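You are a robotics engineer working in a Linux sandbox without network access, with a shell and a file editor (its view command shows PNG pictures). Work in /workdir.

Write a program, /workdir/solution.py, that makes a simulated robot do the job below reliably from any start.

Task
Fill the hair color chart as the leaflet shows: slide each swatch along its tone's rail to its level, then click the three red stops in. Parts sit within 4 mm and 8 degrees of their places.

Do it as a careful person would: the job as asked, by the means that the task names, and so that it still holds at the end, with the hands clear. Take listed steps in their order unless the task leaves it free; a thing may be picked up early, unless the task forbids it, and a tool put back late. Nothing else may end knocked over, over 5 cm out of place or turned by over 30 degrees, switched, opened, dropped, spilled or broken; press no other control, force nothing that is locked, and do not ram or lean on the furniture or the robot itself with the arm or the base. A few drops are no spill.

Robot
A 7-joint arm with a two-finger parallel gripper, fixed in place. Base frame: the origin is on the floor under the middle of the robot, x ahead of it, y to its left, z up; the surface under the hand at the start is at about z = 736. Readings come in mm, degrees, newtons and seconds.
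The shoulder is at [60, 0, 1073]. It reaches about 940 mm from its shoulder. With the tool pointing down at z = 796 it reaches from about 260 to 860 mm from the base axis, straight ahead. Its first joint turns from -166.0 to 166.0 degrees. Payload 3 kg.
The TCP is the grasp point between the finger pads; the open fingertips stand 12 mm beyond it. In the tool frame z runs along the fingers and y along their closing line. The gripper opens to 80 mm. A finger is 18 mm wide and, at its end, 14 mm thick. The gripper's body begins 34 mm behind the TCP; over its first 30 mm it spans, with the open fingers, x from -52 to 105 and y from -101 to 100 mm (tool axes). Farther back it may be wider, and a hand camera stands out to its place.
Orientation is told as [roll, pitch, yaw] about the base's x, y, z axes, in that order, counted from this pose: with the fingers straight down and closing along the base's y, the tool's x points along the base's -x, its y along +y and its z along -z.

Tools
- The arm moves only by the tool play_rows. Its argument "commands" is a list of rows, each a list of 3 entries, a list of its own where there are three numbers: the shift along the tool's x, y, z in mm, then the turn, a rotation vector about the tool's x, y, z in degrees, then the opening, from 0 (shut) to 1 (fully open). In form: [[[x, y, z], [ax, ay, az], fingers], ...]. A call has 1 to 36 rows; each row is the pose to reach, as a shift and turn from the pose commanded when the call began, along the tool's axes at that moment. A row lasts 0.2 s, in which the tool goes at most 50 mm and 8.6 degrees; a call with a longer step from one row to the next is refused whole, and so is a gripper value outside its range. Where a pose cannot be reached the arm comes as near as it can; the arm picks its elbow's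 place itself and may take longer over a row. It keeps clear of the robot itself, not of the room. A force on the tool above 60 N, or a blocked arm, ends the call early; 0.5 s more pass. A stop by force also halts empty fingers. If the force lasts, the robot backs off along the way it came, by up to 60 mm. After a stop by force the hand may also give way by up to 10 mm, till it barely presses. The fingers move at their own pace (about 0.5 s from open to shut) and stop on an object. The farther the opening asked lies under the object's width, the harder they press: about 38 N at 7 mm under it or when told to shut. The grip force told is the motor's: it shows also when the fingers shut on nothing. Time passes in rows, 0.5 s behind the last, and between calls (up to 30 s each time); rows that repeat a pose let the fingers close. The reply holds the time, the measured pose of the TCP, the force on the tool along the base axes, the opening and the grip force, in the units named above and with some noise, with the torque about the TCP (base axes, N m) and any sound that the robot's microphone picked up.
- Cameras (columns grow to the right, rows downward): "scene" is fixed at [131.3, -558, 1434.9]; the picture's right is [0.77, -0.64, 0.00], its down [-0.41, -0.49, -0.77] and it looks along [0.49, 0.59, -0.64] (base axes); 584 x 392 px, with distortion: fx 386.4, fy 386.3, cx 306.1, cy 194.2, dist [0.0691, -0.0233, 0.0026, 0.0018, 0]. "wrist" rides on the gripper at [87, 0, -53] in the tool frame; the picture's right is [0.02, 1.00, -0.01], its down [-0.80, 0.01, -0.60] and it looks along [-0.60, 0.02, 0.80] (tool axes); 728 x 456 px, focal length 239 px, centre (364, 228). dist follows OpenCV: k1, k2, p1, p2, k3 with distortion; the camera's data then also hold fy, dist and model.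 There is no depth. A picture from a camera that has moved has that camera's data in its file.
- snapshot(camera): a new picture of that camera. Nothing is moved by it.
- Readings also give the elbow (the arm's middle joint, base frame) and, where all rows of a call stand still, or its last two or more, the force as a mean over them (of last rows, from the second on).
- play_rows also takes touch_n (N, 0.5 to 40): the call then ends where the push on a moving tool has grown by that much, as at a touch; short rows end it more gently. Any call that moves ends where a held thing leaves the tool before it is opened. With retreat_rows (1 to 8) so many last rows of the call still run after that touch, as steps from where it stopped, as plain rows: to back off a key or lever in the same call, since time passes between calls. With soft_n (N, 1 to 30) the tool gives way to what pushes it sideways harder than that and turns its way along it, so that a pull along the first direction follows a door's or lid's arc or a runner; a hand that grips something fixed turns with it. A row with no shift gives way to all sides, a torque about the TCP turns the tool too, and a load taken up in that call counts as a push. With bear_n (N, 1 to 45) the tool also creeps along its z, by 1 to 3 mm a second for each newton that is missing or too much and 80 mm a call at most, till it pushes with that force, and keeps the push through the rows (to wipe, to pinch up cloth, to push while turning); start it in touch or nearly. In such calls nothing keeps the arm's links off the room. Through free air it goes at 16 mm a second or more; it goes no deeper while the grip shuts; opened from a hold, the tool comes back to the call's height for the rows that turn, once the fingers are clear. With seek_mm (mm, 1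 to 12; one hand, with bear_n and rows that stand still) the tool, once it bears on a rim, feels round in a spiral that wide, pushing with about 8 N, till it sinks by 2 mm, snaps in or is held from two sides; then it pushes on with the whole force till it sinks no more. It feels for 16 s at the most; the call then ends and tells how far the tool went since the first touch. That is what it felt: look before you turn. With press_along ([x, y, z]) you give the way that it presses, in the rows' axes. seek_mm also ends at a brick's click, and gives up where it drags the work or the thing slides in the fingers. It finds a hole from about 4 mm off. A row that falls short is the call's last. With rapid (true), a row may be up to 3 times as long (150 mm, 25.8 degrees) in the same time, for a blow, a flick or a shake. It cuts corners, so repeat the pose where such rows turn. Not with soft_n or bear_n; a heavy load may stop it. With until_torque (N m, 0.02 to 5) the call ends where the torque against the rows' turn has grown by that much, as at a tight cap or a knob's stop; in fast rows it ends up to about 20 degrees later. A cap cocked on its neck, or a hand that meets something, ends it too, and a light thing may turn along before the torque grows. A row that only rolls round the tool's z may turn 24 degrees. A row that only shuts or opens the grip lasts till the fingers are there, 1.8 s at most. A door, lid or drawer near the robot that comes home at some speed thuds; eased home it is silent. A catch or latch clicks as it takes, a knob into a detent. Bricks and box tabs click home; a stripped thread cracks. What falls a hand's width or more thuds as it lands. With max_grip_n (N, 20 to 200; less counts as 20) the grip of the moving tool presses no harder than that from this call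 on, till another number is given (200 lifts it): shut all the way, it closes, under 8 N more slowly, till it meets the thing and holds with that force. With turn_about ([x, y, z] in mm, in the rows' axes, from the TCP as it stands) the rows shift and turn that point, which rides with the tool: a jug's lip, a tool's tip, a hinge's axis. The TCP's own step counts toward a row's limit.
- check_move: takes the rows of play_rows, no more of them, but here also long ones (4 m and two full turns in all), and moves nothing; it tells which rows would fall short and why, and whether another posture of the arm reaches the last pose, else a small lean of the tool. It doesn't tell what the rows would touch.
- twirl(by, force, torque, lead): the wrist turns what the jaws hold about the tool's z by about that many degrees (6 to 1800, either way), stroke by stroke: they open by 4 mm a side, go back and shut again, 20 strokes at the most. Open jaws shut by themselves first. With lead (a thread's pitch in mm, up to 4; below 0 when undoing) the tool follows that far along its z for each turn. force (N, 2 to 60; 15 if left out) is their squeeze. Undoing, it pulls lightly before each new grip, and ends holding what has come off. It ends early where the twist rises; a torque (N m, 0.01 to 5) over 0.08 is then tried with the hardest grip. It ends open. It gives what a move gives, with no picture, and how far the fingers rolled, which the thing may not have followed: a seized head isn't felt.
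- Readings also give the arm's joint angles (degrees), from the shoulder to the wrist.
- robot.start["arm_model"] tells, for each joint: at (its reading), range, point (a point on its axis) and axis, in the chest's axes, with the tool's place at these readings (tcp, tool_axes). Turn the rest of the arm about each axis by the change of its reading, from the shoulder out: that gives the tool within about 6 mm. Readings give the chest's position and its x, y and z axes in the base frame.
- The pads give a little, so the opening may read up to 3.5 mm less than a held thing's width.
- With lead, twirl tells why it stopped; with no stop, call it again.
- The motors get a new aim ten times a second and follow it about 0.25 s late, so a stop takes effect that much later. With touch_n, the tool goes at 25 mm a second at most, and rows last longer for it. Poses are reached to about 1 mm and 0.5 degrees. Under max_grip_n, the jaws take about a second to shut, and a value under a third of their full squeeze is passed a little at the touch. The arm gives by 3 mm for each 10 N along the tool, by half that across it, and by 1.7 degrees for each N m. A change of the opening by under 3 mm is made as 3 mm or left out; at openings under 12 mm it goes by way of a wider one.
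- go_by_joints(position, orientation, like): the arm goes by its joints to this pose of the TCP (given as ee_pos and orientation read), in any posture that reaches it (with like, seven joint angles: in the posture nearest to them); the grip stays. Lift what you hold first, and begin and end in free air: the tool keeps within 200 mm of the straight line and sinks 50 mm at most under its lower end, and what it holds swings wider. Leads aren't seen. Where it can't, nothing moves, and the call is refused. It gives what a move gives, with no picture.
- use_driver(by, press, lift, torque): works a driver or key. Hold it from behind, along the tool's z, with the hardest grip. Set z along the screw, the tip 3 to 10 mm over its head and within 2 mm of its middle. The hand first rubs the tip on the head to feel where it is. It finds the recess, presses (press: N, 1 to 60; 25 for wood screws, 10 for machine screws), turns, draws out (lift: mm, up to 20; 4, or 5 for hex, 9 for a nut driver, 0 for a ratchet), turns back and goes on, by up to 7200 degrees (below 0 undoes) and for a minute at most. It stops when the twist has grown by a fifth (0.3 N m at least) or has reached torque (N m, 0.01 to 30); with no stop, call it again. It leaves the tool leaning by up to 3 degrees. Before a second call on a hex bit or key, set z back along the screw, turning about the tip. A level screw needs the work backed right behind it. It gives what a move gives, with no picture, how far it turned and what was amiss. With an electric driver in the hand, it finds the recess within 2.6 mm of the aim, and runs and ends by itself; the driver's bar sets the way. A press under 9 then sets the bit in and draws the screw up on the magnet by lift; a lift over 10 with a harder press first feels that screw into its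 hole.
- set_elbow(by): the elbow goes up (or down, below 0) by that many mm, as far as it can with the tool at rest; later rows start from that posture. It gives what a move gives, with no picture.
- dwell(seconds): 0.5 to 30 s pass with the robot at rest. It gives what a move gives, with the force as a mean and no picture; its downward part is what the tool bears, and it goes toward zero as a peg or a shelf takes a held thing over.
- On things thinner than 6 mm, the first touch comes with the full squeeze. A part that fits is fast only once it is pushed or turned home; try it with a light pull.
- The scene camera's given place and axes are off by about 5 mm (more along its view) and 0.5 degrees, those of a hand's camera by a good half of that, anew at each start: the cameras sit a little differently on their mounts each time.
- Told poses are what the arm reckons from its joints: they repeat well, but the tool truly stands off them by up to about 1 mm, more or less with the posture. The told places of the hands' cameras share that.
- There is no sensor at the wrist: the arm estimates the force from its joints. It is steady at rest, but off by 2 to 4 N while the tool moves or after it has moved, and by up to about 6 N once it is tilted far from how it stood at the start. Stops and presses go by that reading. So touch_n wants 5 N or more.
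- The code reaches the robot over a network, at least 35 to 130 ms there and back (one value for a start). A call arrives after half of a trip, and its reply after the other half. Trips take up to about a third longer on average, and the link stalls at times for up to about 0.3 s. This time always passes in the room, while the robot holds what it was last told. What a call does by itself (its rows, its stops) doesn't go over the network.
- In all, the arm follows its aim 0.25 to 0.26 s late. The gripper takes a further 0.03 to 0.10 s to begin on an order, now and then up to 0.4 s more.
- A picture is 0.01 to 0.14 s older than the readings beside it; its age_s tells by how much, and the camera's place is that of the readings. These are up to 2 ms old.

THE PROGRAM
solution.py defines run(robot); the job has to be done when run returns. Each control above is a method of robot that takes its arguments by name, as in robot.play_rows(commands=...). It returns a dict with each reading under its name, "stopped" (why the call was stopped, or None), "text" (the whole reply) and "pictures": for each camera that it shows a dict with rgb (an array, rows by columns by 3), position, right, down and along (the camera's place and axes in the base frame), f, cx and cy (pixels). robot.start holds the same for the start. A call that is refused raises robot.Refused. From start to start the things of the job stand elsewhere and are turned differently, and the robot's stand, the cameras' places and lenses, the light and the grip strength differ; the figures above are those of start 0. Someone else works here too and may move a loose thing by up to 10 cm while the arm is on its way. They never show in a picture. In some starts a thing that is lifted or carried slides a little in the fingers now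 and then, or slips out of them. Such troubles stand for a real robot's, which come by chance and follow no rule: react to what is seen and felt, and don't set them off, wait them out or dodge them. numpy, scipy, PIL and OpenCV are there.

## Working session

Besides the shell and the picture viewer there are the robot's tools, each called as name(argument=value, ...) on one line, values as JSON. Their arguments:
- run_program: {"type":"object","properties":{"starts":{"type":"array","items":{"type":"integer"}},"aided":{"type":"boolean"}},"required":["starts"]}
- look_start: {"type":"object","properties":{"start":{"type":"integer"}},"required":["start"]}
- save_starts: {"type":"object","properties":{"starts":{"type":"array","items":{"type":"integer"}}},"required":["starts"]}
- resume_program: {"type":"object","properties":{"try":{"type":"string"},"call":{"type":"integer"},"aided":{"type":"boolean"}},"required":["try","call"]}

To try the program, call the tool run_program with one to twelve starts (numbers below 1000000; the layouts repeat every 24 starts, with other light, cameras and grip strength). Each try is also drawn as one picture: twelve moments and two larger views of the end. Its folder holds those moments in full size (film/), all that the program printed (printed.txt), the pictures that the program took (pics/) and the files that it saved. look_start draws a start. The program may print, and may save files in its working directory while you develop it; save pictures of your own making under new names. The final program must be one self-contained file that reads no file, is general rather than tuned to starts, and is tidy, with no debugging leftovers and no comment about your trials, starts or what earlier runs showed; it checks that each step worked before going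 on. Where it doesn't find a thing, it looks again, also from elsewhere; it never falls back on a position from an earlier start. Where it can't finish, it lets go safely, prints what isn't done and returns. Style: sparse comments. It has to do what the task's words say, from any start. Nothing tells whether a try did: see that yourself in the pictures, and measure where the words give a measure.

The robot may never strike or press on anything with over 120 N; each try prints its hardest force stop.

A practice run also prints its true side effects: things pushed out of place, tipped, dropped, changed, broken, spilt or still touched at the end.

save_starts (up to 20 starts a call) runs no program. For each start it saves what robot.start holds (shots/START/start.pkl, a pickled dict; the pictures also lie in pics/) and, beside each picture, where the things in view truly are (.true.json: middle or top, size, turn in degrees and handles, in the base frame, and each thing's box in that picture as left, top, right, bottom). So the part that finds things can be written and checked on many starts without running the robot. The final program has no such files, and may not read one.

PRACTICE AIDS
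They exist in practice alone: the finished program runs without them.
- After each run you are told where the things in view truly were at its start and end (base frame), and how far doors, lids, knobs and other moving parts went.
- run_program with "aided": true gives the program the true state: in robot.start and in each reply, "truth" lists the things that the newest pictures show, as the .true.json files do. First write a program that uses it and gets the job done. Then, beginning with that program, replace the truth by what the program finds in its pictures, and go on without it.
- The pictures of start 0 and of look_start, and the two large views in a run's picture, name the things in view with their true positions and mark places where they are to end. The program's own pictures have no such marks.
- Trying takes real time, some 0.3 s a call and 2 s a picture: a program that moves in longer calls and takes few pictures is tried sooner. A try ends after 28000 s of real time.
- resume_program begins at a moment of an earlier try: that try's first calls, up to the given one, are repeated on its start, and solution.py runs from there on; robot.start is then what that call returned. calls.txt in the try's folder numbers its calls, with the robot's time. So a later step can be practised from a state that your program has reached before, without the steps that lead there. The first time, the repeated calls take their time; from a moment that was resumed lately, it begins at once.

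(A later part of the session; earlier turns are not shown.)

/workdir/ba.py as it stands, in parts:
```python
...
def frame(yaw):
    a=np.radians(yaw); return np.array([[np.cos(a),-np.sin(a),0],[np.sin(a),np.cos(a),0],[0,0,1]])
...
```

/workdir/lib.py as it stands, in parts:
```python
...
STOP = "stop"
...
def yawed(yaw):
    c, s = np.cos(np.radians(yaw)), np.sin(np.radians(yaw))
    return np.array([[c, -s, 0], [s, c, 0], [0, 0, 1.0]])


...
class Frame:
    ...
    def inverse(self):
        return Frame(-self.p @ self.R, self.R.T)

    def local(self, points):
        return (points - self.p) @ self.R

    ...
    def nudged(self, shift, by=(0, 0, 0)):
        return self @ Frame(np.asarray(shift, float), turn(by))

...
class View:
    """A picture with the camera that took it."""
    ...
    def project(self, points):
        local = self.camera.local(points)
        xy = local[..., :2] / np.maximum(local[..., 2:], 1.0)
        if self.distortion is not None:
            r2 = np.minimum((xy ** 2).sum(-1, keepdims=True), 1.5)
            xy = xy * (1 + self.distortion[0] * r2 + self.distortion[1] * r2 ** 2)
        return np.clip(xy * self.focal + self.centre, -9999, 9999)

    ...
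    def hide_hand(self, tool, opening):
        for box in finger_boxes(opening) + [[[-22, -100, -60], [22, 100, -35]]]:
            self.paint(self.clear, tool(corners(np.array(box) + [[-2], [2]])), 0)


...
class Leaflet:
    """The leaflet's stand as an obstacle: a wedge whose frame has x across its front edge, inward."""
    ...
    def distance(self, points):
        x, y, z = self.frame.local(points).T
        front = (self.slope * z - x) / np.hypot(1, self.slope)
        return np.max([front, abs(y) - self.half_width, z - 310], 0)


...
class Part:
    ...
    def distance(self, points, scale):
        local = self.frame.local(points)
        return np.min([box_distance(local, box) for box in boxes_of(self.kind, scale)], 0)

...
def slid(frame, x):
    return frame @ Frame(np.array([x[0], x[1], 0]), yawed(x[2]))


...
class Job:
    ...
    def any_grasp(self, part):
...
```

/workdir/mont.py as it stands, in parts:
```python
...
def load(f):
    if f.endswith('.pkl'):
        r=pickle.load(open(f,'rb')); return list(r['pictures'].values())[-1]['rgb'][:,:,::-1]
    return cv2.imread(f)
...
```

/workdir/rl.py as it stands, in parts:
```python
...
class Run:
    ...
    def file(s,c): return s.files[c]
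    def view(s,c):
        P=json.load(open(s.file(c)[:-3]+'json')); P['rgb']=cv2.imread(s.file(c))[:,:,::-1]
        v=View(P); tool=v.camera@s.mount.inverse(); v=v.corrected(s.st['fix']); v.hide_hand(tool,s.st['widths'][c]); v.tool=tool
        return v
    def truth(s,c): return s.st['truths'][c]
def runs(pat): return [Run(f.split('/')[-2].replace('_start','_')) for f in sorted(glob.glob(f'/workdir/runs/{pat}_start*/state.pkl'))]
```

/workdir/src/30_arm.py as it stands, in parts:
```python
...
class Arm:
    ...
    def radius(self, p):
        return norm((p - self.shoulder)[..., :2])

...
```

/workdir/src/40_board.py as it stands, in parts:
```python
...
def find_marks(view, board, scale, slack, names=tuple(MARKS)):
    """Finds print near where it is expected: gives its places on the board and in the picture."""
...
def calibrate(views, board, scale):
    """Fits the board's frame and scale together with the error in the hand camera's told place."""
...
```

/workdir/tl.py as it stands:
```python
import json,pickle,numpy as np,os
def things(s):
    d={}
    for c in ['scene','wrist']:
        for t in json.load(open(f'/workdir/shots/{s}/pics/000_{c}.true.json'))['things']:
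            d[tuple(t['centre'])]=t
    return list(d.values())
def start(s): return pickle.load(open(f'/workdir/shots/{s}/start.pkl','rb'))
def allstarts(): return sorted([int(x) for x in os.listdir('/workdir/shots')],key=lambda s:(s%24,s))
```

```bash
cd /workdir; ./lg 018_19 316 324 | cut -c1-230; echo ...; ./lg 018_19 364 385 | cut -c1-230; echo; ./lg 018_19 478 490 | cut -c1-200; echo; ./lg 018_7 440 450 | cut -c1-200
```

```text
 316 snap wrist
 316 < recognize <7V [602.1 17.6 778.1] -83 s=0.96>
 316 < board_is_in_place True
 316 > fit 9N N
 316 > find 9N N
 316 > examine <9N [867.3 354.2 766.2] -65 s=0.88> F[660.3 23.6 848. ]y-172
 317 play 25 [-173.5 347.3 65.5] -> [785.1,390.7,782.1] [0.0,40.1,157.8] F [1.4,0.2,0.0] w 79.9 t 499.3 q [48,70,-26,64,-22,31,-98]
 318 snap wrist
 318 < recognize <9N [866.8 354.6 766.2] -65 s=0.95>
 319 play 6 [40.1 1.9 19.2] -> [824.5,372.8,792.5] [-0.1,40.0,157.8] F [2.7,1.0,0.2] w 79.9 t 501.1 q [42,75,-23,52,-21,36,-103]
 320 snap wrist
 320 < recognize <9N [866.4 354.7 766.2] -65 s=0.95>
 320 > advance <9N [866.8 354.6 766.2] -65 s=0.95> N
 320 > any_grasp <9N [866.8 354.6 766.2] -65 s=0.95>
 320 > clear_around <9N [866.8 354.6 766.2] -65 s=0.95>
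 320 ! clear_around the hand can't get at it
 320 ! advance the hand can't get at it
 320 > recover
 320 > find 9N N
 320 > examine <9N [866.8 354.6 766.2] -65 s=0.95> F[824.5 372.8 792.5]y-22
 321 play 6 [-39.4 -2.3 -19.6] -> [785.6,391.1,783.4] [-0.1,40.1,157.7] F [1.6,0.5,0.9] w 79.9 t 504.7 q [48,70,-26,64,-22,31,-98]
 322 snap wrist
 322 < recognize <9N [866.9 354.6 766.2] -65 s=0.95>
 323 play 5 [38.5 2.3 19.6] -> [824.0,373.2,792.8] [-0.1,40.1,157.7] F [2.0,0.9,-1.0] w 79.9 t 506.4 q [42,75,-24,52,-21,35,-103]
 324 snap wrist
 324 < recognize <9N [866.7 354.7 766.2] -65 s=0.95>
 324 > advance <9N [866.9 354.6 766.2] -65 s=0.95> N
 324 > any_grasp <9N [866.9 354.6 766.2] -65 s=0.95>
 324 > clear_around <9N [866.9 354.6 766.2] -65 s=0.95>
 324 ! clear_around the hand can't get at it
 324 ! advance the hand can't get at it
 324 > recover
 324 > find 9N N
 324 > examine <9N [866.9 354.6 766.2] -65 s=0.95> F[824. 373.2 792.8]y-22
...
 364 snap wrist
 364 < recognize <9N [866.3 354.8 766.2] -65 s=0.95>
 364 > advance <9N [866.8 354.4 766.2] -65 s=0.95> N
 364 > any_grasp <9N [866.8 354.4 766.2] -65 s=0.95>
 364 > clear_around <9N [866.8 354.4 766.2] -65 s=0.95>
 364 ! clear_around the hand can't get at it
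 364 ! advance the hand can't get at it
 364 > recover
 364 > find 9N N
 364 > examine <9N [866.8 354.4 766.2] -65 s=0.95> F[824.6 373.3 792.5]y-22
 365 play 6 [-39.2 -1.6 -19.4] -> [785.4,390.7,782.2] [0.0,40.0,157.6] F [2.8,0.7,-1.3] w 79.9 t 562.2 q [47,70,-25,63,-23,32,-97]
 366 snap wrist
 366 < recognize <9N [866.6 354.5 766.2] -65 s=0.95>
 367 play 6 [39.5 2. 18.8] -> [823.7,373.1,792.9] [-0.1,40.0,157.6] F [1.0,0.8,-0.9] w 79.9 t 564.0 q [41,75,-23,52,-22,36,-103]
 368 snap wrist
 368 < recognize <9N [866.9 354.7 766.2] -65 s=0.95>
 368 > advance <9N [866.6 354.5 766.2] -65 s=0.95> N
 368 > any_grasp <9N [866.6 354.5 766.2] -65 s=0.95>
 369 check every row is in reach
 369 < any_grasp G([-14.1 -21.7 -8.7] yaw-110 lean50 w24 o79 c190 land rest)
 369 > move_aside <9N [866.6 354.5 766.2] -65 s=0.95> G([-14.1 -21.7 -8.7] yaw-110 lean50 w24 o79 c190 land rest) [G([0. 0. 1.1] yaw-180 lean0 w12 o27 c0 land rest),G([0.
 369 > free_place <9N [866.6 354.5 766.2] -65 s=0.95> G([-14.1 -21.7 -8.7] yaw-110 lean50 w24 o79 c190 land rest) [G([0. 0. 1.1] yaw-180 lean0 w12 o27 c0 land rest),G([0.
 370 check would fall short: row 26,27,28,29,30,31,32,33,34,35 (row 26: joint 6 at its end (
 371 check every row is in reach
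 372 play 11 [-161. 189.8 -201.1] -> [518.2,292.8,844.0] [0.1,0.4,157.9] F [1.1,-0.1,-1.5] w 79.9 t 569.1 q [32,21,1,129,-1,30,-124]
 373 snap wrist
 373 < is_bare True
 373 < free_place [F[574. 268.4 766.2]y-105,F[574. 268.4 766.2]y-105]
 373 > take <9N [866.6 354.5 766.2] -65 s=0.95> G([-14.1 -21.7 -8.7] yaw-110 lean50 w24 o79 c190 land rest)
 374 play 12 [ 273.7 -182.9 56.2] -> [841.1,359.0,787.5] [0.0,49.8,-175.0] F [2.1,1.1,-1.2] w 79.9 t 572.1 q [41,76,-29,63,-21,1,-120]
 375 play 2 [ 0.4 0.9 -0.7] -> [840.5,357.6,788.8] [0.0,49.8,-175.0] F [1.6,0.7,-0.4] w 79.9 t 573.1 q [41,75,-30,64,-21,1,-120]
 376 play 8 [-23.7 -0.5 20.5] 8 -> [841.4,358.1,757.1] [0.0,49.8,-175.0] F [1.2,2.4,-0.6] w 79.9 t 575.2 q [40,81,-30,58,-20,1,-119]
 377 play 5 [0. 0. 0.] -> [841.4,358.2,757.2] [0.0,49.8,-175.0] F [1.1,2.4,-0.8] w 21.1 t 577.2 q [40,81,-30,58,-20,1,-119]
 377 > lift
 378 play 2 [ 23. -0. -19.3] -> [840.7,358.5,787.3] [0.0,50.0,-175.0] F [1.0,1.2,-1.7] w 21.1 t 578.1 q [41,76,-30,63,-22,1,-119]
 378 > put_down F[574. 268.4 766.2]y-105
 379 play 20 [-185.9 45.5 -221.6] -> [557.0,287.3,786.9] [0.3,50.1,145.3] F [2.8,-0.2,-1.8] w 21.1 t 582.7 q [100,63,-58,127,-4,14,-80]
 380 play 2 [-9. -0.2 7. ] -> [556.9,287.4,775.3] [0.3,50.1,145.3] F [2.4,0.2,-0.7] w 21.1 t 583.6 q [99,64,-56,126,-4,13,-79]
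 381 play 13 [-20. -0.1 16.4] 6 -> [556.9,288.5,757.5] [0.2,50.1,145.3] F [2.3,-0.7,0.1] w 21.1 STOP 12: the force on the tool changed by as much t 586.5 q [98,67,-55,124
 381 < put_down True
 381 > let_go F[574. 268.4 766.2]y-105
 382 play 5 [0. 0. 0.] -> [556.9,288.5,757.5] [0.2,50.1,145.3] F [2.5,-0.5,-0.5] w 33.1 t 588.3 q [98,67,-55,124,-2,13,-80]
 383 play 2 [ 23. 0. -19.3] -> [556.8,288.6,787.1] [0.2,50.0,145.4] F [2.1,0.2,-0.4] w 33.1 t 589.2 q [100,63,-58,127,-3,14,-81]
 383 > find 9N N
 383 > examine <9N [574. 268.4 766.2] -105 s=0.00> F[574. 268.4 767.3]y-105
 384 play 15 [ 42.1 -49.5 -24.6] -> [592.3,324.1,835.3] [-0.1,-0.1,75.0] F [-0.7,1.3,-1.1] w 79.9 t 592.8 q [66,39,-37,109,34,43,-65]
 385 snap wrist
 385 < recognize <9N [580.2 271.4 766.2] -126 s=0.94>

 478 play 26 [ 2.4 245. -28.9] -> [755.0,-27.2,822.2] [-0.2,0.0,97.3] F [-0.4,-0.7,-1.2] w 11.3 t 732.4 q [-33,52,38,90,-38,52,-79]
 479 snap wrist
 479 < board_is_in_place True
 480 play 4 [ 0.5 -0.1 16.9] -> [755.4,-28.0,806.2] [-0.2,0.0,97.8] F [0.2,0.1,-0.5] w 11.3 t 733.8 q [-32,54,37,89,-39,50,-79]
 481 play 2 [-0.3 0.2 1.9] -> [755.4,-27.8,804.1] [-0.2,0.0,97.8] F [-0.4,-0.1,-0.5] w 11.3 t 734.8 q [-32,54,37,89,-39,50,-79]
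 482 play 4 [ 0. 0. 17.8] 8 -> [755.2,-27.1,786.3] [-0.2,0.0,97.8] F [0.4,-1.3,1.0] w 11.3 t 736.1 q [-31,56,36,88,-40,49,-79]
 483 play 8 [ 0. 0. 16.] 6 -> [755.2,-27.7,779.1] [-0.2,0.0,97.8] F [0.6,-0.3,0.4] w 11.3 STOP 7: touch t 738.0 q [-31,56,35,88,-40,48,-79]
 484 play 5 [0. 0. 8.8] 6 -> [755.1,-27.7,779.0] [-0.2,0.0,97.8] F [0.4,0.8,1.3] w 11.3 STOP 3: touch t 739.1 q [-31,56,35,88,-40,48,-79]
 484 ! lower_into_pocket it doesn't go into the pocket
 484 ! advance it doesn't go into the pocket
 484 > recover
 484 > put_down F[ 535.1 -135.2 766.2]y115
 485 play 28 [ 76.9 232.7 -14.5] -> [534.8,-134.6,793.1] [-0.1,0.1,-64.3] F [1.7,-0.3,0.0] w 11.3 t 745.2 q [-27,23,10,137,-11,20,56]
 486 play 2 [-0.7 -0. 11.8] -> [535.5,-135.6,781.9] [-0.1,0.1,-64.3] F [0.1,1.1,-0.5] w 11.3 t 746.2 q [-26,25,9,137,-11,19,56]
 487 play 14 [ 0.5 -0.2 26.6] 6 -> [535.2,-135.5,763.6] [-0.1,0.1,-64.8] F [0.1,0.8,1.8] w 11.3 STOP 12: the force on the tool changed by as much t 749.1 q [-25,28,7,136,
 487 < put_down True
 487 > let_go F[ 535.1 -135.2 766.2]y115
 488 play 5 [0. 0. 0.] -> [535.2,-135.5,763.6] [-0.1,0.1,-64.8] F [0.0,0.7,1.8] w 21.1 t 750.9 q [-25,28,7,136,-12,17,58]
 489 play 2 [ 0. -0. -30.] -> [534.5,-135.1,794.0] [-0.1,0.1,-64.9] F [2.2,1.8,0.6] w 21.1 t 752.0 q [-26,23,9,137,-10,20,56]
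 489 > refit 9N
 489 > fit 9N N
 489 > find 9N N
 489 > examine <9N [750.2 5.2 778.1] -83 s=0.95> F[ 535.2 -135.3 793.6]y115
 490 play 10 [-23.3 251.6 -53.8] -> [772.2,-48.9,847.2] [-0.1,0.1,-64.7] F [0.7,1.1,0.4] w 79.9 t 754.5 q [-12,45,11,86,-10,50,66]

 440 play 11 [-109.5 -67.5 -93.6] -> [675.3,146.3,908.9] [-0.4,-0.1,78.2] F [-0.8,-1.7,0.3] w 11.2 t 642.4 q [8,26,6,109,-4,46,-63]
 441 snap wrist
 442 play 11 [109.7 67.8 110.5] -> [587.0,52.4,797.7] [0.2,-0.3,78.3] F [0.0,-1.7,0.6] w 11.2 t 645.2 q [1,26,4,130,-3,24,-70]
 443 play 2 [-0.2 0.2 0.5] -> [587.0,52.9,797.5] [0.2,-0.3,78.3] F [-0.1,-1.7,0.1] w 11.2 t 646.2 q [1,26,4,130,-3,24,-70]
 444 play 4 [ 0. -0. 18.3] 8 -> [587.1,53.0,779.1] [0.2,-0.3,78.3] F [-1.3,-1.2,0.8] w 11.2 t 647.6 q [1,28,4,130,-4,22,-70]
 445 play 8 [ 0. -0. 16.] 6 -> [587.0,52.7,774.5] [0.2,-0.3,78.3] F [-1.9,-2.2,1.1] w 11.2 STOP 5: touch t 649.1 q [1,29,4,130,-4,22,-70]
 446 play 6 [ 0. -0. 11.3] 6 -> [587.0,52.6,774.3] [0.2,-0.3,78.3] F [-2.4,-1.5,1.2] w 11.2 STOP 3: touch t 650.2 q [1,29,4,130,-4,22,-70]
 446 ! lower_into_pocket it doesn't go into the pocket
 446 ! advance it doesn't go into the pocket
 446 > recover
 446 > put_down F[432.3 371.6 759.3]y33
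 447 play 24 [-280.5 216.4 -11.3] -> [432.0,372.0,786.0] [0.0,0.0,-147.5] F [-1.6,-1.7,0.4] w 11.2 t 655.6 q [12,32,30,129,-35,27,-143]
 448 play 2 [-0. 0.5 11.8] -> [432.2,371.1,774.4] [0.0,0.0,-147.5] F [-1.2,-2.5,0.7] w 11.2 t 656.5 q [13,33,28,128,-36,26,-142]
 449 play 14 [ 0.3 -0.4 26.2] 6 -> [431.7,372.1,756.2] [0.0,0.0,-147.0] F [-1.0,-2.2,1.6] w 11.2 STOP 13: the force on the tool changed by as much t 659.6 q [14,36,26,127
 449 < put_down True
 449 > let_go F[432.3 371.6 759.3]y33
 450 play 5 [0. 0. 0.] -> [432.7,372.1,756.1] [0.0,-0.1,-147.0] F [-0.3,-2.0,0.6] w 21.3 t 661.4 q [14,36,26,127,-38,25,-141]
```

```bash
cd /workdir && cat > qs.py <<'E'
import re,sys,glob,numpy as np
for d in sorted(glob.glob(f'runs/{sys.argv[1]}_*')):
    Q=[];C=[]
    for l in open(d+'/log.txt'):
        m=re.search(r' q (\[.*\])',l)
        if m: Q.append(eval(m.group(1))); C.append(int(l[:4]))
    Q=np.array(Q); k=abs(Q[:,2]).argmax()
    print(d[5:], 'q3 pct', np.percentile(abs(Q[:,2]),[50,90,99,100]).round(), 'at',C[k],Q[k], 'q5 max',abs(Q[:,4]).max(), 'q2 max', Q[:,1].max())
E
python qs.py 018; grep -n -B6 -A3 untwist runs/018_start19/log.txt | cut -c1-220
```

```text
018_start0 q3 pct [14. 27. 48. 52.] at 444 [  6  46 -52 112  50  48  23] q5 max 57 q2 max 74
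018_start10 q3 pct [ 6. 21. 36. 39.] at 35 [ 49  -6 -39 156  -8  29   6] q5 max 59 q2 max 73
018_start19 q3 pct [ 29.  49.  60. 120.] at 440 [  64   38 -120  144   37   62  -29] q5 max 70 q2 max 81
018_start2 q3 pct [12. 22. 38. 52.] at 11 [ -45   34   52  116  -36   48 -115] q5 max 44 q2 max 73
018_start4 q3 pct [13. 25. 43. 47.] at 137 [ 17  26 -47 137  39  30  42] q5 max 66 q2 max 80
018_start5 q3 pct [ 5. 31. 36. 44.] at 364 [ 31  25 -44 119  24  45  72] q5 max 46 q2 max 70
018_start7 q3 pct [ 8. 28. 36. 42.] at 383 [ 43   9 -42 155  19  19  88] q5 max 54 q2 max 82
018_start8 q3 pct [ 9. 23. 40. 43.] at 508 [118  48 -43 104  -7  38  98] q5 max 105 q2 max 75
1007- 437 > examine <9V [ 399.1 -348.1  766.2] 26 s=0.97 up=[0.0, 0.0, 1.0]> F[ 399.1 -348.1  767.3]y26
1008- 438    play 16 [-330.7 -360.8   77.6]  -> [346.5, -371.3, 835.5] [0.0, 0.1, -154.0] F [0.6, 0.4, -0.1] w 79.9   t 664.9 q [26, 50, -73, 137, 70, 52, 56]
1009- 439    snap wrist
1010- 439 > recognize view 9V F[ 399.1 -348.1  766.2]y26
1011- 439 < recognize <9V [ 399.2 -347.9  766.2] 25 s=0.97 up=[0.0, 0.0, 1.0]>
1012- 440    play 17 [ -10.   -47.8 -184.9]  -> [317.0, -332.1, 1020.7] [0.1, -0.3, -52.2] F [0.7, 1.5, 0.2] w 79.9   t 669.0 q [64, 38, -120, 144, 37, 62, -29]
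1013: 440 > untwist
1014- 441    go_b 1 [0 0 0]  -> [316.8, -332.1, 1020.5] [0.2, -0.2, -52.2] F [1.2, 1.0, 0.0] w 79.9   t 673.5 q [-55, -18, 2, 147, 1, 52, -1]
1015- 442    play 17 [-57.9  36.5 203.9]  -> [382.2, -356.2, 816.6] [0.2, 0.1, -154.2] F [0.1, 1.1, 0.4] w 79.9   t 677.5 q [-53, 18, 5, 141, -4, 21, 109]
1016- 443    snap wrist
```

```bash
cd /workdir && cat t11.py; sed -n '/^@dataclass/,$p' src/40_board.py; cat rl.py | head -50
```

```text
from rl import *
from tl import start
R=Run('015_19')
class Rb: pass
r=Rb(); r.start=start(19); j=Job(r); b=j.bench; b.board,b.scale=R.board,R.scale
L=R.st['leaflet']; b.leaflet=Leaflet(Frame(L[0],L[1]),L[2],L[3]); print(b.leaflet.frame.p,b.leaflet.frame.yaw,L[2:],R.scale)
p=Part('9N',Frame(np.array([866.7,354.6,766.3]),yawed(-65))); b.loose=[p]
print(j.arm.radius(p.frame.p),j.arm.azimuth(p.frame.p),b.leaflet.frame.local(p.frame.p))
out=[]
for g in moving_grasps('9N',R.scale):
    T=p.frame@g.hold; st,ro=j.arm.posture(T)
    if st<730 and -200<ro<110 and g.opening-g.width>14:
        out.append((round(b.gap(T(HAND_POINTS)),1),round(st),round(ro),round(g.width),round(norm(lean_of(T))),round(heading(T.R[:,1])-90),g.hold.p[:2],round(T(finger_points(round(g.opening)))[:,2].min()-b.table,1)))
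for o in sorted(out,key=lambda o:-o[0])[:14]: print(o)
@dataclass
class Leaflet:
    """The leaflet's stand as an obstacle: a wedge whose frame has x across its front edge, inward."""
    frame: Frame
    half_width: float
    slope: float

    def distance(self, points):
        x, y, z = self.frame.local(points).T
        front = (self.slope * z - x) / np.hypot(1, self.slope)
        return np.max([front, abs(y) - self.half_width, z - 310], 0)


def find_leaflet(views, board, table):
    points = triangulate(views) - UP * table
    points = points[(points[:, 2] > 35) & (points[:, 2] < 300) & (norm((points - board.p)[:, :2]) < 650)]
    best = np.zeros(len(points), bool)
    picks = np.random.default_rng(0).integers(len(points), size=(3000, 3)) if len(points) else []
    for a, b, c in (points[pick] for pick in picks):
        normal = unit(np.cross(b - a, c - a))
        if 0.3 < abs(normal[2]) < 0.7:
            best = max(best, abs((points - a) @ normal) < 3, key=np.count_nonzero)
    if best.sum() < 40:
        raise Trouble("the leaflet's stand is not found")
    points = points[best]
    points = points[(norm(points[:, None] - points) < 40).sum(1) > 3]
    middle = points.mean(0)
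    normal = np.linalg.svd(points - middle, full_matrices=False)[2][2]
    normal = normal * np.sign(normal[2])
    slope = normal[2] / norm(normal[:2])
    foot = Frame(middle, yawed(heading(-normal))).nudged([-slope * middle[2], 0, 0]).at_height(table)
    across = foot.local(points)[:, 1]
    view = min(views, key=lambda view: abs(foot.local(view.camera.p)[1]))
    paleness = view.rgb.min(2) / (view.rgb.max(2) + 10)
    edges = []
    for side, last in ((-1, across.min()), (1, across.max())):
        y, z = np.meshgrid(last + side * np.arange(-30.0, 70), np.arange(10.0, 80, 2))
        strip = blur(view.sample(paleness, foot(np.stack([slope * z, y, z], -1))), 1.5)
        fall = np.median(strip[:, :-6] - strip[:, 6:], 0)[15:]
        edges.append(y[0, 18 + fall.argmax()] if fall.max() > 0.08 else last + side * 35)
    return Leaflet(foot.nudged([0, np.mean(edges), 0]), np.ptp(edges) / 2 + 2, slope)


# run loader: R=Run('010_3'); R.view(call), R.file(call), R.lines, R.truth(call)
from lib import *
import glob,pickle,json,re
np.set_printoptions(precision=2,suppress=True,linewidth=170)
class Run:
    def __init__(s,name):
        s.name=name; s.dir='/workdir/runs/'+name.replace('_','_start',1)
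        s.lines=open(s.dir+'/log.txt').read().split('\n')
        s.snaps=[int(l.split()[0]) for l in s.lines if ' snap ' in l]
        fs=sorted(glob.glob(s.dir+'/pics/*.png'),key=lambda f:int(f.split('/')[-1].split('_')[0]))
        s.files=dict(zip(s.snaps,fs[2:]))
        s.st=st=pickle.load(open(s.dir+'/state.pkl','rb'))
        s.board=Frame(*st['board']); s.scale=st['scale']; s.white=st['white']; s.mount=Frame(*st['mount']); s.table=s.board.p[2]-12*s.scale
    def file(s,c): return s.files[c]
    def view(s,c):
        P=json.load(open(s.file(c)[:-3]+'json')); P['rgb']=cv2.imread(s.file(c))[:,:,::-1]
        v=View(P); tool=v.camera@s.mount.inverse(); v=v.corrected(s.st['fix']); v.hide_hand(tool,s.st['widths'][c]); v.tool=tool
        return v
    def truth(s,c): return s.st['truths'][c]
def runs(pat): return [Run(f.split('/')[-2].replace('_start','_')) for f in sorted(glob.glob(f'/workdir/runs/{pat}_start*/state.pkl'))]
```

save_starts(starts=[43,67,91,115,139,163,187,211])

```text
shots/43: start.pkl, pics/000_scene.true.json, pics/000_wrist.true.json
shots/67: start.pkl, pics/000_scene.true.json, pics/000_wrist.true.json
shots/91: start.pkl, pics/000_scene.true.json, pics/000_wrist.true.json
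shots/115: start.pkl, pics/000_scene.true.json, pics/000_wrist.true.json
shots/139: start.pkl, pics/000_scene.true.json, pics/000_wrist.true.json
shots/163: start.pkl, pics/000_scene.true.json, pics/000_wrist.true.json
shots/187: start.pkl, pics/000_scene.true.json, pics/000_wrist.true.json
shots/211: start.pkl, pics/000_scene.true.json, pics/000_wrist.true.json
```

```bash
cd /workdir && python - <<'E'
import json
for s in (19,43,67,91,115,139,163,187,211):
    T=json.load(open(f'shots/{s}/pics/000_scene.true.json')); T=T if isinstance(T,list) else T.get('things',T)
    far=max((t for t in T if 'swatch' in t['name'] or 'stop' in t['name']),key=lambda t:(t['centre'][0]-60)**2+t['centre'][1]**2)
    print(s,[(t['name'][-7:],t['centre'],t.get('size'),t.get('yaw',t.get('turn'))) for t in T if 'leaflet' in t['name'] or 'board' in t['name'] or t is far])
E
python t11.py
```

```text
19 [('t board', [661.0, 38.0, 753.0], [228.0, 258.0, 24.0], -82.0), (' swatch', [847.0, 347.0, 754.0], [32.0, 64.0, 26.0], -65.0)]
43 [('t board', [661.0, 38.0, 753.0], [228.0, 258.0, 24.0], -82.0), (' swatch', [847.0, 347.0, 754.0], [32.0, 64.0, 26.0], -65.0)]
67 [('t board', [661.0, 38.0, 753.0], [228.0, 258.0, 24.0], -82.0), (' swatch', [847.0, 347.0, 754.0], [32.0, 64.0, 26.0], -65.0)]
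91 [('t board', [661.0, 38.0, 753.0], [228.0, 258.0, 24.0], -82.0), (' swatch', [847.0, 347.0, 754.0], [32.0, 64.0, 26.0], -65.0)]
115 [('t board', [661.0, 38.0, 753.0], [228.0, 258.0, 24.0], -82.0), (' swatch', [847.0, 347.0, 754.0], [32.0, 64.0, 26.0], -65.0)]
139 [('t board', [661.0, 38.0, 753.0], [228.0, 258.0, 24.0], -82.0), (' swatch', [847.0, 347.0, 754.0], [32.0, 64.0, 26.0], -65.0)]
163 [('t board', [661.0, 38.0, 753.0], [228.0, 258.0, 24.0], -82.0), (' swatch', [847.0, 347.0, 754.0], [32.0, 64.0, 26.0], -65.0)]
187 [('t board', [661.0, 38.0, 753.0], [228.0, 258.0, 24.0], -82.0), (' swatch', [847.0, 347.0, 754.0], [32.0, 64.0, 26.0], -65.0)]
211 [('t board', [661.0, 38.0, 753.0], [228.0, 258.0, 24.0], -82.0), (' swatch', [847.0, 347.0, 754.0], [32.0, 64.0, 26.0], -65.0)]
[825.97  58.48 740.51] 4.982100073218417 (np.float64(201.6450173660763), np.float64(0.5769086123493963)) 0.9903221133806288
881.2763074087492 23.740687191647886 [ 66.29 291.46  25.79]
(np.float64(4.8), 715, -135, 31, 50, -175, array([-14.1 ,   5.13]), np.float64(7.0))
(np.float64(4.8), 715, -135, 31, 50, -175, array([-14.1 ,   5.13]), np.float64(7.0))
(np.float64(2.5), 686, -135, 24, 50, -175, array([  0.  , -26.74]), np.float64(2.5))
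(np.float64(2.5), 686, -135, 24, 50, -175, array([  0.  , -26.74]), np.float64(2.5))
(np.float64(2.5), 691, -134, 24, 50, -175, array([-14.1 , -21.61]), np.float64(2.5))
(np.float64(2.5), 682, -137, 24, 50, -175, array([ 14.1 , -31.87]), np.float64(2.5))
(np.float64(2.5), 691, -134, 24, 50, -175, array([-14.1 , -21.61]), np.float64(2.5))
(np.float64(2.5), 682, -137, 24, 50, -175, array([ 14.1 , -31.87]), np.float64(2.5))
(np.float64(1.8), 729, -151, 31, 32, -175, array([-14.1 ,   5.13]), np.float64(7.0))
(np.float64(1.8), 718, -144, 31, 42, -175, array([-14.1 ,   5.13]), np.float64(7.0))
(np.float64(1.8), 729, -151, 31, 32, -175, array([-14.1 ,   5.13]), np.float64(7.0))
(np.float64(1.8), 718, -144, 31, 42, -175, array([-14.1 ,   5.13]), np.float64(7.0))
(np.float64(-1.4), 689, -145, 24, 42, -175, array([  0.  , -26.74]), np.float64(2.5))
(np.float64(-1.4), 689, -145, 24, 42, -175, array([  0.  , -26.74]), np.float64(2.5))
```

```bash
cd /workdir && cat > t14.py <<'E'
from rl import *
import sys
for R in runs(sys.argv[1]):
    views=[]
    cs=[c for c in R.snaps if c<=12]
    P=[]
    for c in cs:
        p=json.load(open(R.file(c)[:-3]+'json')); p['rgb']=cv2.imread(R.file(c))[:,:,::-1]; v=View(p); v.hide_hand(v.camera@R.mount.inverse(),80); views.append(v)
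    fix,B,s=calibrate(views,R.board,R.scale)
    out=[]
    for l in R.lines:
        if '> follow_board' in l:
            c=min(x for x in R.snaps if x>int(l[:4])); v=R.view(c)
            places,pixels=find_marks(v,B,s,8)
            if len(places)<4: out.append(f'{c}:n{len(places)}'); continue
            fit=least_squares(lambda x:(v.project(slid(B,x)(places*s))-pixels).ravel(),np.zeros(3),loss='soft_l1',f_scale=0.5)
            pv=R.view(max(x for x in R.snaps if x<=int(l[:4]))); pl,px=find_marks(pv,B,s,4)
            out.append(f'{c}:n{len(places)} {fit.x.round(1)} prev n{len(pl)}')
    print(R.name,' | '.join(out))
E
python t14.py 018; sed -n '1,/^def triangulate/p' src/40_board.py
```

```text
def label_glyphs(label, x, y, height):
    """Places a level's digit and a tone's letter side by side: (character, x, y, height) for each."""
    digit_x, letter_x = {"N": (-0.545, 0.399), "C": (-0.532, 0.405), "V": (-0.481, 0.407)}[label[1]]
    digit_size = {"3": 1.02, "5": 1.01, "7": 0.995, "9": 1.02}[label[0]]
    letter_size = 1.025 if label[1] == "C" else 1.0
    return ((label[0], x + digit_x * height, y, height * digit_size),
            (label[1], x + letter_x * height, y, height * letter_size))


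@lru_cache(maxsize=None)
def ink(glyphs, middle, half, pitch):
    """A picture of printed characters: 0 on the ink and 1 on the paper."""
    rows, columns = raster(*half, pitch).shape[:2]
    fine = int(np.clip(pitch / 0.05, 4, 10))
    image = np.ones((rows * fine, columns * fine), np.uint8)
    for character, x, y, height in glyphs:
        outlines = [np.array([pair.split(",") for pair in outline.split()], float) * height / 100
                    for outline in GLYPHS[character].split("|")]
        pixels = [((outline + [x, y] - middle) * [1, -1] / pitch + [columns / 2, rows / 2]) * fine
                  for outline in outlines]
        cv2.fillPoly(image, [np.floor(outline).astype(np.int32) for outline in pixels], 0)
    return cv2.resize(image.astype(np.float32), (columns, rows), interpolation=cv2.INTER_AREA)


def board_marks():
    """The print on the board, by name: its characters, its middle and its half size."""
    marks = {}
    for label in LABELS:
        middle = (LEVEL_X[label[0]], RAIL_Y[label[1]] - 26.93)
        height = {"N": 11.4, "C": 11.5, "V": 11.96}[label[1]]
        marks[label] = (label_glyphs(label, *middle, height), middle, (13, 7.5))
    for level, x in zip(LEVELS, (-52.65, -20.3, 11.75, 43.7)):
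        marks[level] = (((level, x, 115.2, 21.6),), (x, 116.5), (10, 11))
    for tone, x in zip(TONES, (-94.0, -93.6, -93.75)):
        marks[tone] = (((tone, x, RAIL_Y[tone] + 1, 25.4),), (-98, RAIL_Y[tone] + 1), (11, 14.5))
    return marks


MARKS = board_marks()


def best_match(image, template):
    """The best correlation, and its offset from the middle in pixels (right, up)."""
    image = image.copy()
    image[::2, ::2] += 1  # keeps the correlation defined where the picture is blank
    scores = cv2.matchTemplate(image, template, cv2.TM_CCOEFF_NORMED)
    _, best, _, (x, y) = cv2.minMaxLoc(scores)
    if not (0 < x < scores.shape[1] - 1 and 0 < y < scores.shape[0] - 1):
        return 0.0, np.zeros(3)
    dx, dy = [0.5 * (a - c) / min(a - 2 * b + c, -1e-9)
              for a, b, c in (scores[y, x - 1:x + 2], scores[y - 1:y + 2, x])]
    return best, np.array([x + dx - (scores.shape[1] - 1) / 2, (scores.shape[0] - 1) / 2 - y - dy, 0])


def board_sketch(pitch):
    half = (BOARD_HALF[0] + 14, BOARD_HALF[1] + 14)
    image = ink(sum((mark[0] for mark in MARKS.values()), ()), (0, 0), half, 1.0).copy()
    x, y, _ = np.moveaxis(raster(*half, 1.0), -1, 0)
    for rail in RAIL_Y.values():
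        off = abs(y - rail)
        hollow = (x > -66) & (x < 94) & (off < np.where(x > 61, 11.5, 7))
        image[(x > -74) & (x < 99) & (off < 15) & ~hollow] = 0.45
        image[(abs(x + 94) < 17) & (abs(y - rail + 22) < 5)] = 0.7
    image[(abs(x) > BOARD_HALF[0]) | (abs(y) > BOARD_HALF[1])] = 0.45
    points = raster(half[0] - pitch, half[1] - pitch, pitch)
    pixels = (points[..., :2] * [1, -1] + [x.max(), y.max()]).astype(np.float32)
    return cv2.remap(blur(image, pitch / 2), pixels, None, cv2.INTER_LINEAR), points


def spot_board(view, around, reach, scales=(0.94, 1.0, 1.06)):
    """Searches a picture for the board's overall look: gives a score, its frame and its scale."""
    def detail(image):
        return blur(image, 0.8) - 0.8 * blur(image, 4)

    pitch = 4.0
    sketch, points = board_sketch(pitch)
    sketch = detail(sketch)
    whiteness = blur(view.rgb.min(2), max(0.5, 1.5 / view.pixel_size(around)))
    field = raster(reach + 150, reach + 150, pitch)
    found = []
    for scale, yaw in itertools.product(scales, range(0, 360, 6)):
        frame = Frame(around, yawed(yaw))
        score, offset = best_match(detail(view.sample(whiteness, frame(field * scale))), sketch)
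        found.append((score, *frame(offset * pitch * scale)[:2], yaw, 100 * scale))

    def placed(x):
        return Frame(np.array([x[0], x[1], around[2]]), yawed(x[2]))

    def mismatch(x):
        seen = detail(view.sample(whiteness, placed(x)(points * x[3] / 100)))
        return -standardized(seen.ravel()) @ standardized(sketch.ravel())

    x, cost = descend(mismatch, max(found)[1:], [2, 2, 2, 2])
    return -cost, placed(x), x[3] / 100


def descend(cost, start, steps, tolerance=0.03):
    simplex = np.array(start, float) + np.vstack([np.zeros(len(steps)), np.diag(steps)])
    fit = minimize(cost, simplex[0], method="Nelder-Mead",
                   options={"initial_simplex": simplex, "xatol": tolerance, "fatol": 1e-3, "maxfev": 400})
    return fit.x, fit.fun


def find_marks(view, board, scale, slack, names=tuple(MARKS)):
    """Finds print near where it is expected: gives its places on the board and in the picture."""
    pitch = 0.5
    places, pixels = [], []
    for glyphs, middle, half in (MARKS[name] for name in names):
        place = np.array([*middle, 0.0])
        if not view.shows(board((place + raster(*half, 4)) * scale)):
            continue
        softness = 0.6 * view.pixel_size(board(place * scale)) / pitch
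        window = board((place + raster(half[0] + slack, half[1] + slack, pitch)) * scale)
        score, offset = best_match(view.sample(view.gray, window),
                                   blur(ink(glyphs, middle, half, pitch), softness))
        if score > 0.82:
            places.append(place)
            pixels.append(view.project(board((place + offset * pitch) * scale)))
    return np.reshape(places, (-1, 3)), np.reshape(pixels, (-1, 2))


def calibrate(views, board, scale):
    """Fits the board's frame and scale together with the error in the hand camera's told place."""
    fix = np.zeros(6)
    fix_spread, arm_spread = np.repeat([4.0, 0.4], 3), np.repeat([0.3, 0.05], 3)
    for slack in (12, 4):
        seen = [(view, *find_marks(view.corrected(fix), board, scale, slack)) for view in views]
        seen = [sight for sight in seen if len(sight[1]) >= 5]
        if len(seen) < 4:
            raise Trouble("the board's print is not readable")

        def errors(x):
            frame = Frame(x[6:9], yawed(x[9]))
            wobbles = x[11:].reshape(-1, 6)
            misses = [view.corrected(x[:6] + wobble).project(frame(places * x[10])) - pixels
                      for (view, places, pixels), wobble in zip(seen, wobbles)]
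            return np.concatenate([np.vstack(misses).ravel() / 0.2, x[:6] / fix_spread,
                                   (wobbles / arm_spread).ravel()])

        start = np.concatenate([fix, board.p, [board.yaw, scale], np.zeros(6 * len(seen))])
        x = least_squares(errors, start, loss="soft_l1", f_scale=2, x_scale="jac", max_nfev=60).x
        fix, board, scale = x[:6], Frame(x[6:9], yawed(x[9])), x[10]
        if slack == 4 and np.median(abs(errors(x))) > 2:
            raise Trouble("the pictures of the board disagree")
    return fix, board, scale


def triangulate(views):Traceback (most recent call last):
  File "/workdir/t14.py", line 13, in <module>
    c=min(x for x in R.snaps if x>int(l[:4])); v=R.view(c)
                                                 ~~~~~~^^^
  File "/workdir/rl.py", line 16, in view
    P=json.load(open(s.file(c)[:-3]+'json')); P['rgb']=cv2.imread(s.file(c))[:,:,::-1]
                     ~~~~~~^^^
  File "/workdir/rl.py", line 14, in file
    def file(s,c): return s.files[c]
                          ~~~~~~~^^^
KeyError: 456
```

```bash
cd /workdir && ls runs/018_start0/pics/*.png | wc -l; grep -c ' snap ' runs/018_start0/log.txt; grep -c 'snap wrist' runs/018_start0/log.txt; sed -i "s/if ' snap ' in l\]/if 'snap wrist' in l or 'snap scene' in l]/" rl.py; python t14.py 018; df -h /workdir | tail -1
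```

```text
102
102
99
018_0 394:n7 [-0.1 -0.5 -0.1] prev n0 | 432:n7 [ 0.  -0.4 -0. ] prev n0 | 456:n7 [-0.2 -0.4 -0. ] prev n0
018_10 477:n7 [ 0.2 -0.  -0. ] prev n0 | 497:n7 [ 0.1 -0.2 -0.1] prev n0
018_19 437:n5 [ 0.3 -0.1  0.1] prev n0 | 541:n7 [-0.4 -0.5 -0. ] prev n0 | 570:n7 [-0.  -0.5 -0. ] prev n0
018_2 372:n7 [ 0.2 -0.7  0. ] prev n0 | 405:n7 [ 0.1 -0.4 -0.1] prev n0 | 428:n7 [-0.2 -0.3 -0.1] prev n0
018_4 446:n7 [ 0.1  0.1 -0. ] prev n0 | 504:n7 [-0.1 -0.1 -0. ] prev n0
018_5 365:n5 [ 0.1 -0.2  0. ] prev n0 | 378:n8 [-0.2 -0.2 -0. ] prev n0 | 395:n7 [-0.2 -0.5 -0. ] prev n0 | 435:n7 [-0.4 -0.3 -0. ] prev n0 | 470:n7 [-0.3 -0.1 -0.1] prev n0
018_7 382:n7 [-0.2 -0.5 -0. ] prev n0 | 418:n7 [-0.3 -0.2 -0. ] prev n0 | 441:n7 [-0.4 -0.4 -0. ] prev n0 | 457:n2 | 472:n7 [-0.2 -0.3 -0. ] prev n0
018_8 415:n4 [ 0.2 -0.1  0.1] prev n0 | 432:n4 [ 0.1 -0.2  0.2] prev n0 | 530:n4 [ 0.2 -0.1  0.1] prev n0 | 554:n4 [ 0.1 -0.2  0.1] prev n0
/dev/vda        252G  8.2G   73G  11% /
```

```bash
cd /workdir && cat > t15.py <<'E'
# Monte Carlo: how often is there no grasp for a part near the leaflet / far out
from rl import *
from tl import start
import time
class Rb:
    def check_move(s,**k): return {}
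rng=np.random.default_rng(0); n=0; res=[]
for R in runs('018')+runs('016')[:1]+runs('015'):
    r=Rb(); r.start=start(int(R.name.split('_')[1])); j=Job(r); b=j.bench; b.board,b.scale=R.board,R.scale
    L=R.st['leaflet']; b.leaflet=Leaflet(Frame(L[0],L[1]),L[2],L[3])
    for t in R.truth(0):
        if 'swatch' in t['name'] or 'stop' in t['name']:
            c=np.array(t['centre'])
            if j.arm.radius(c)>790 or b.leaflet.distance(c[None])[0]<110:
                row=[]
                for k in range(8):
                    kind=STOP if k>5 else '9N'
                    F=Frame(np.array([c[0],c[1],b.top]),yawed(rng.uniform(0,360)))
                    p=Part(kind,F.nudged([0,21.5*(kind!=STOP),0])); b.loose=[p]; t0=time.time()
                    g=j.any_grasp(p); res.append(g is not None); row.append(f'{g.cost:4.0f}' if g else f' --{time.time()-t0:.0f}s')
                print(R.name,round(j.arm.radius(c)),b.leaflet.frame.local(c)[:2].round()-[0,np.sign(b.leaflet.frame.local(c)[1])*round(L[2])],' '.join(row),flush=True)
print(np.mean(res),len(res))
E
timeout 550 python t15.py
```

```text
018_0 854 [ -5. 123.]  126   27   32   42  100  134   30   47
018_0 791 [-35. -78.]   12   22   17   12   27   12   17   27
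018_0 731 [-94.  12.]    0    0    0    0    0    0    0    0
018_0 792 [-140.  233.]   12    0   12   12   12   12   12   17
018_10 766 [-112.   99.]    0    0    0    0    0   12    0    0
018_10 884 [  7. 118.]   79   85   64   70   47  152   71   64
018_10 855 [-106.  278.]   94   90   72   30  112  115   50   42
018_10 838 [-31. -30.]   27   78   30   37   27   22   22   22
018_19 728 [-98. -76.]    0    0    0    0    0    0    0    0
018_19 768 [-27.   3.]    0   12   12    0   66   12   12   12
018_19 860 [46. 83.]  135   57   80  150   57  120   55   65
018_2 846 [-221.  275.]   22   50   77   72   42   47   42   35
018_4 864 [-98.  31.]   44  134  127  112   42   47   47   77
018_4 790 [ -98. -109.]    0   12    0   17   12   17   12   12
018_4 789 [ -76. -157.]   17   12   17   72   12   12   17   12
018_5 801 [ -63. -164.]   12   12   12   27   12   12   12   17
018_5 701 [-96.  92.]    0    0    0    0    0    0    0    0
018_5 671 [-89. -40.]    5    0    0    0    0    0    0    0
018_5 688 [-104.    6.]    0   35   35    0    0   14    0    0
018_7 878 [-146.  254.]  119   71   55  190  142   56   55   96
018_7 664 [-113.   33.]    0    0    0    5    0    0    0    0
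018_7 703 [-79. -36.]    0    0    0    0    0    0    0    5
018_8 848 [-62.  29.]   30   62   47   59   47   22   30   30
016_1 761 [-97. -53.]    5    0    0    0    0    0    0    0
016_1 711 [-66. -57.]    0    0    0    0    0    5    0    0
016_1 878 [-41.  80.]   37   76  126  114   56   56  134   64
015_16 730 [-94.  36.]    0    0    0    0    0    5    0    0
015_16 640 [-113.   25.]    0    0    0    0    0    0    0    0
015_16 705 [-57. -20.]    5    0    0    0    0    5    5    0
015_17 800 [-103.  -33.]   12   22   12   12   12   22   17   17
015_17 842 [-137.  132.]   30   47   59   27   59   22   30   35
015_17 768 [-115.  -82.]    0   17    0    0    0   12    0    0
015_17 886 [-36.  35.]  120  --0s  134  190  190  110  125  119
015_18 769 [-35. -34.]    5    5   12    0    5    0    5    5
015_18 697 [-67.  73.]    0    5    5    0   17    0    0    0
015_19 728 [-98. -75.]    0    0    0    0    0    0    0    0
015_19 768 [-26.   4.]   22    5    0    5   12    0   12   17
015_19 860 [46. 84.]  125  119  135  --0s  134  --0s   80   55
015_20 824 [-47.  85.]   22   35   22   35   30   17   47   35
015_20 733 [-106.   -5.]    0    0    0    0    0    0    0    0
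015_20 709 [-103.  -91.]   20   20    0    0    0    0    0    0
015_20 837 [ -23. -200.]   22   22   22   17   30   22   27   22
015_21 836 [-88.  76.]   37   22   22   22   30   59   30   22
015_21 771 [-45. -66.]   12    0    0   12    0    0    5    0
015_21 791 [-77. -47.]   12   17   12    0   17   22   17   17
015_21 852 [ -36. -311.]   65   77   30   27   35   30   47   35
0.9918478260869565 368
```

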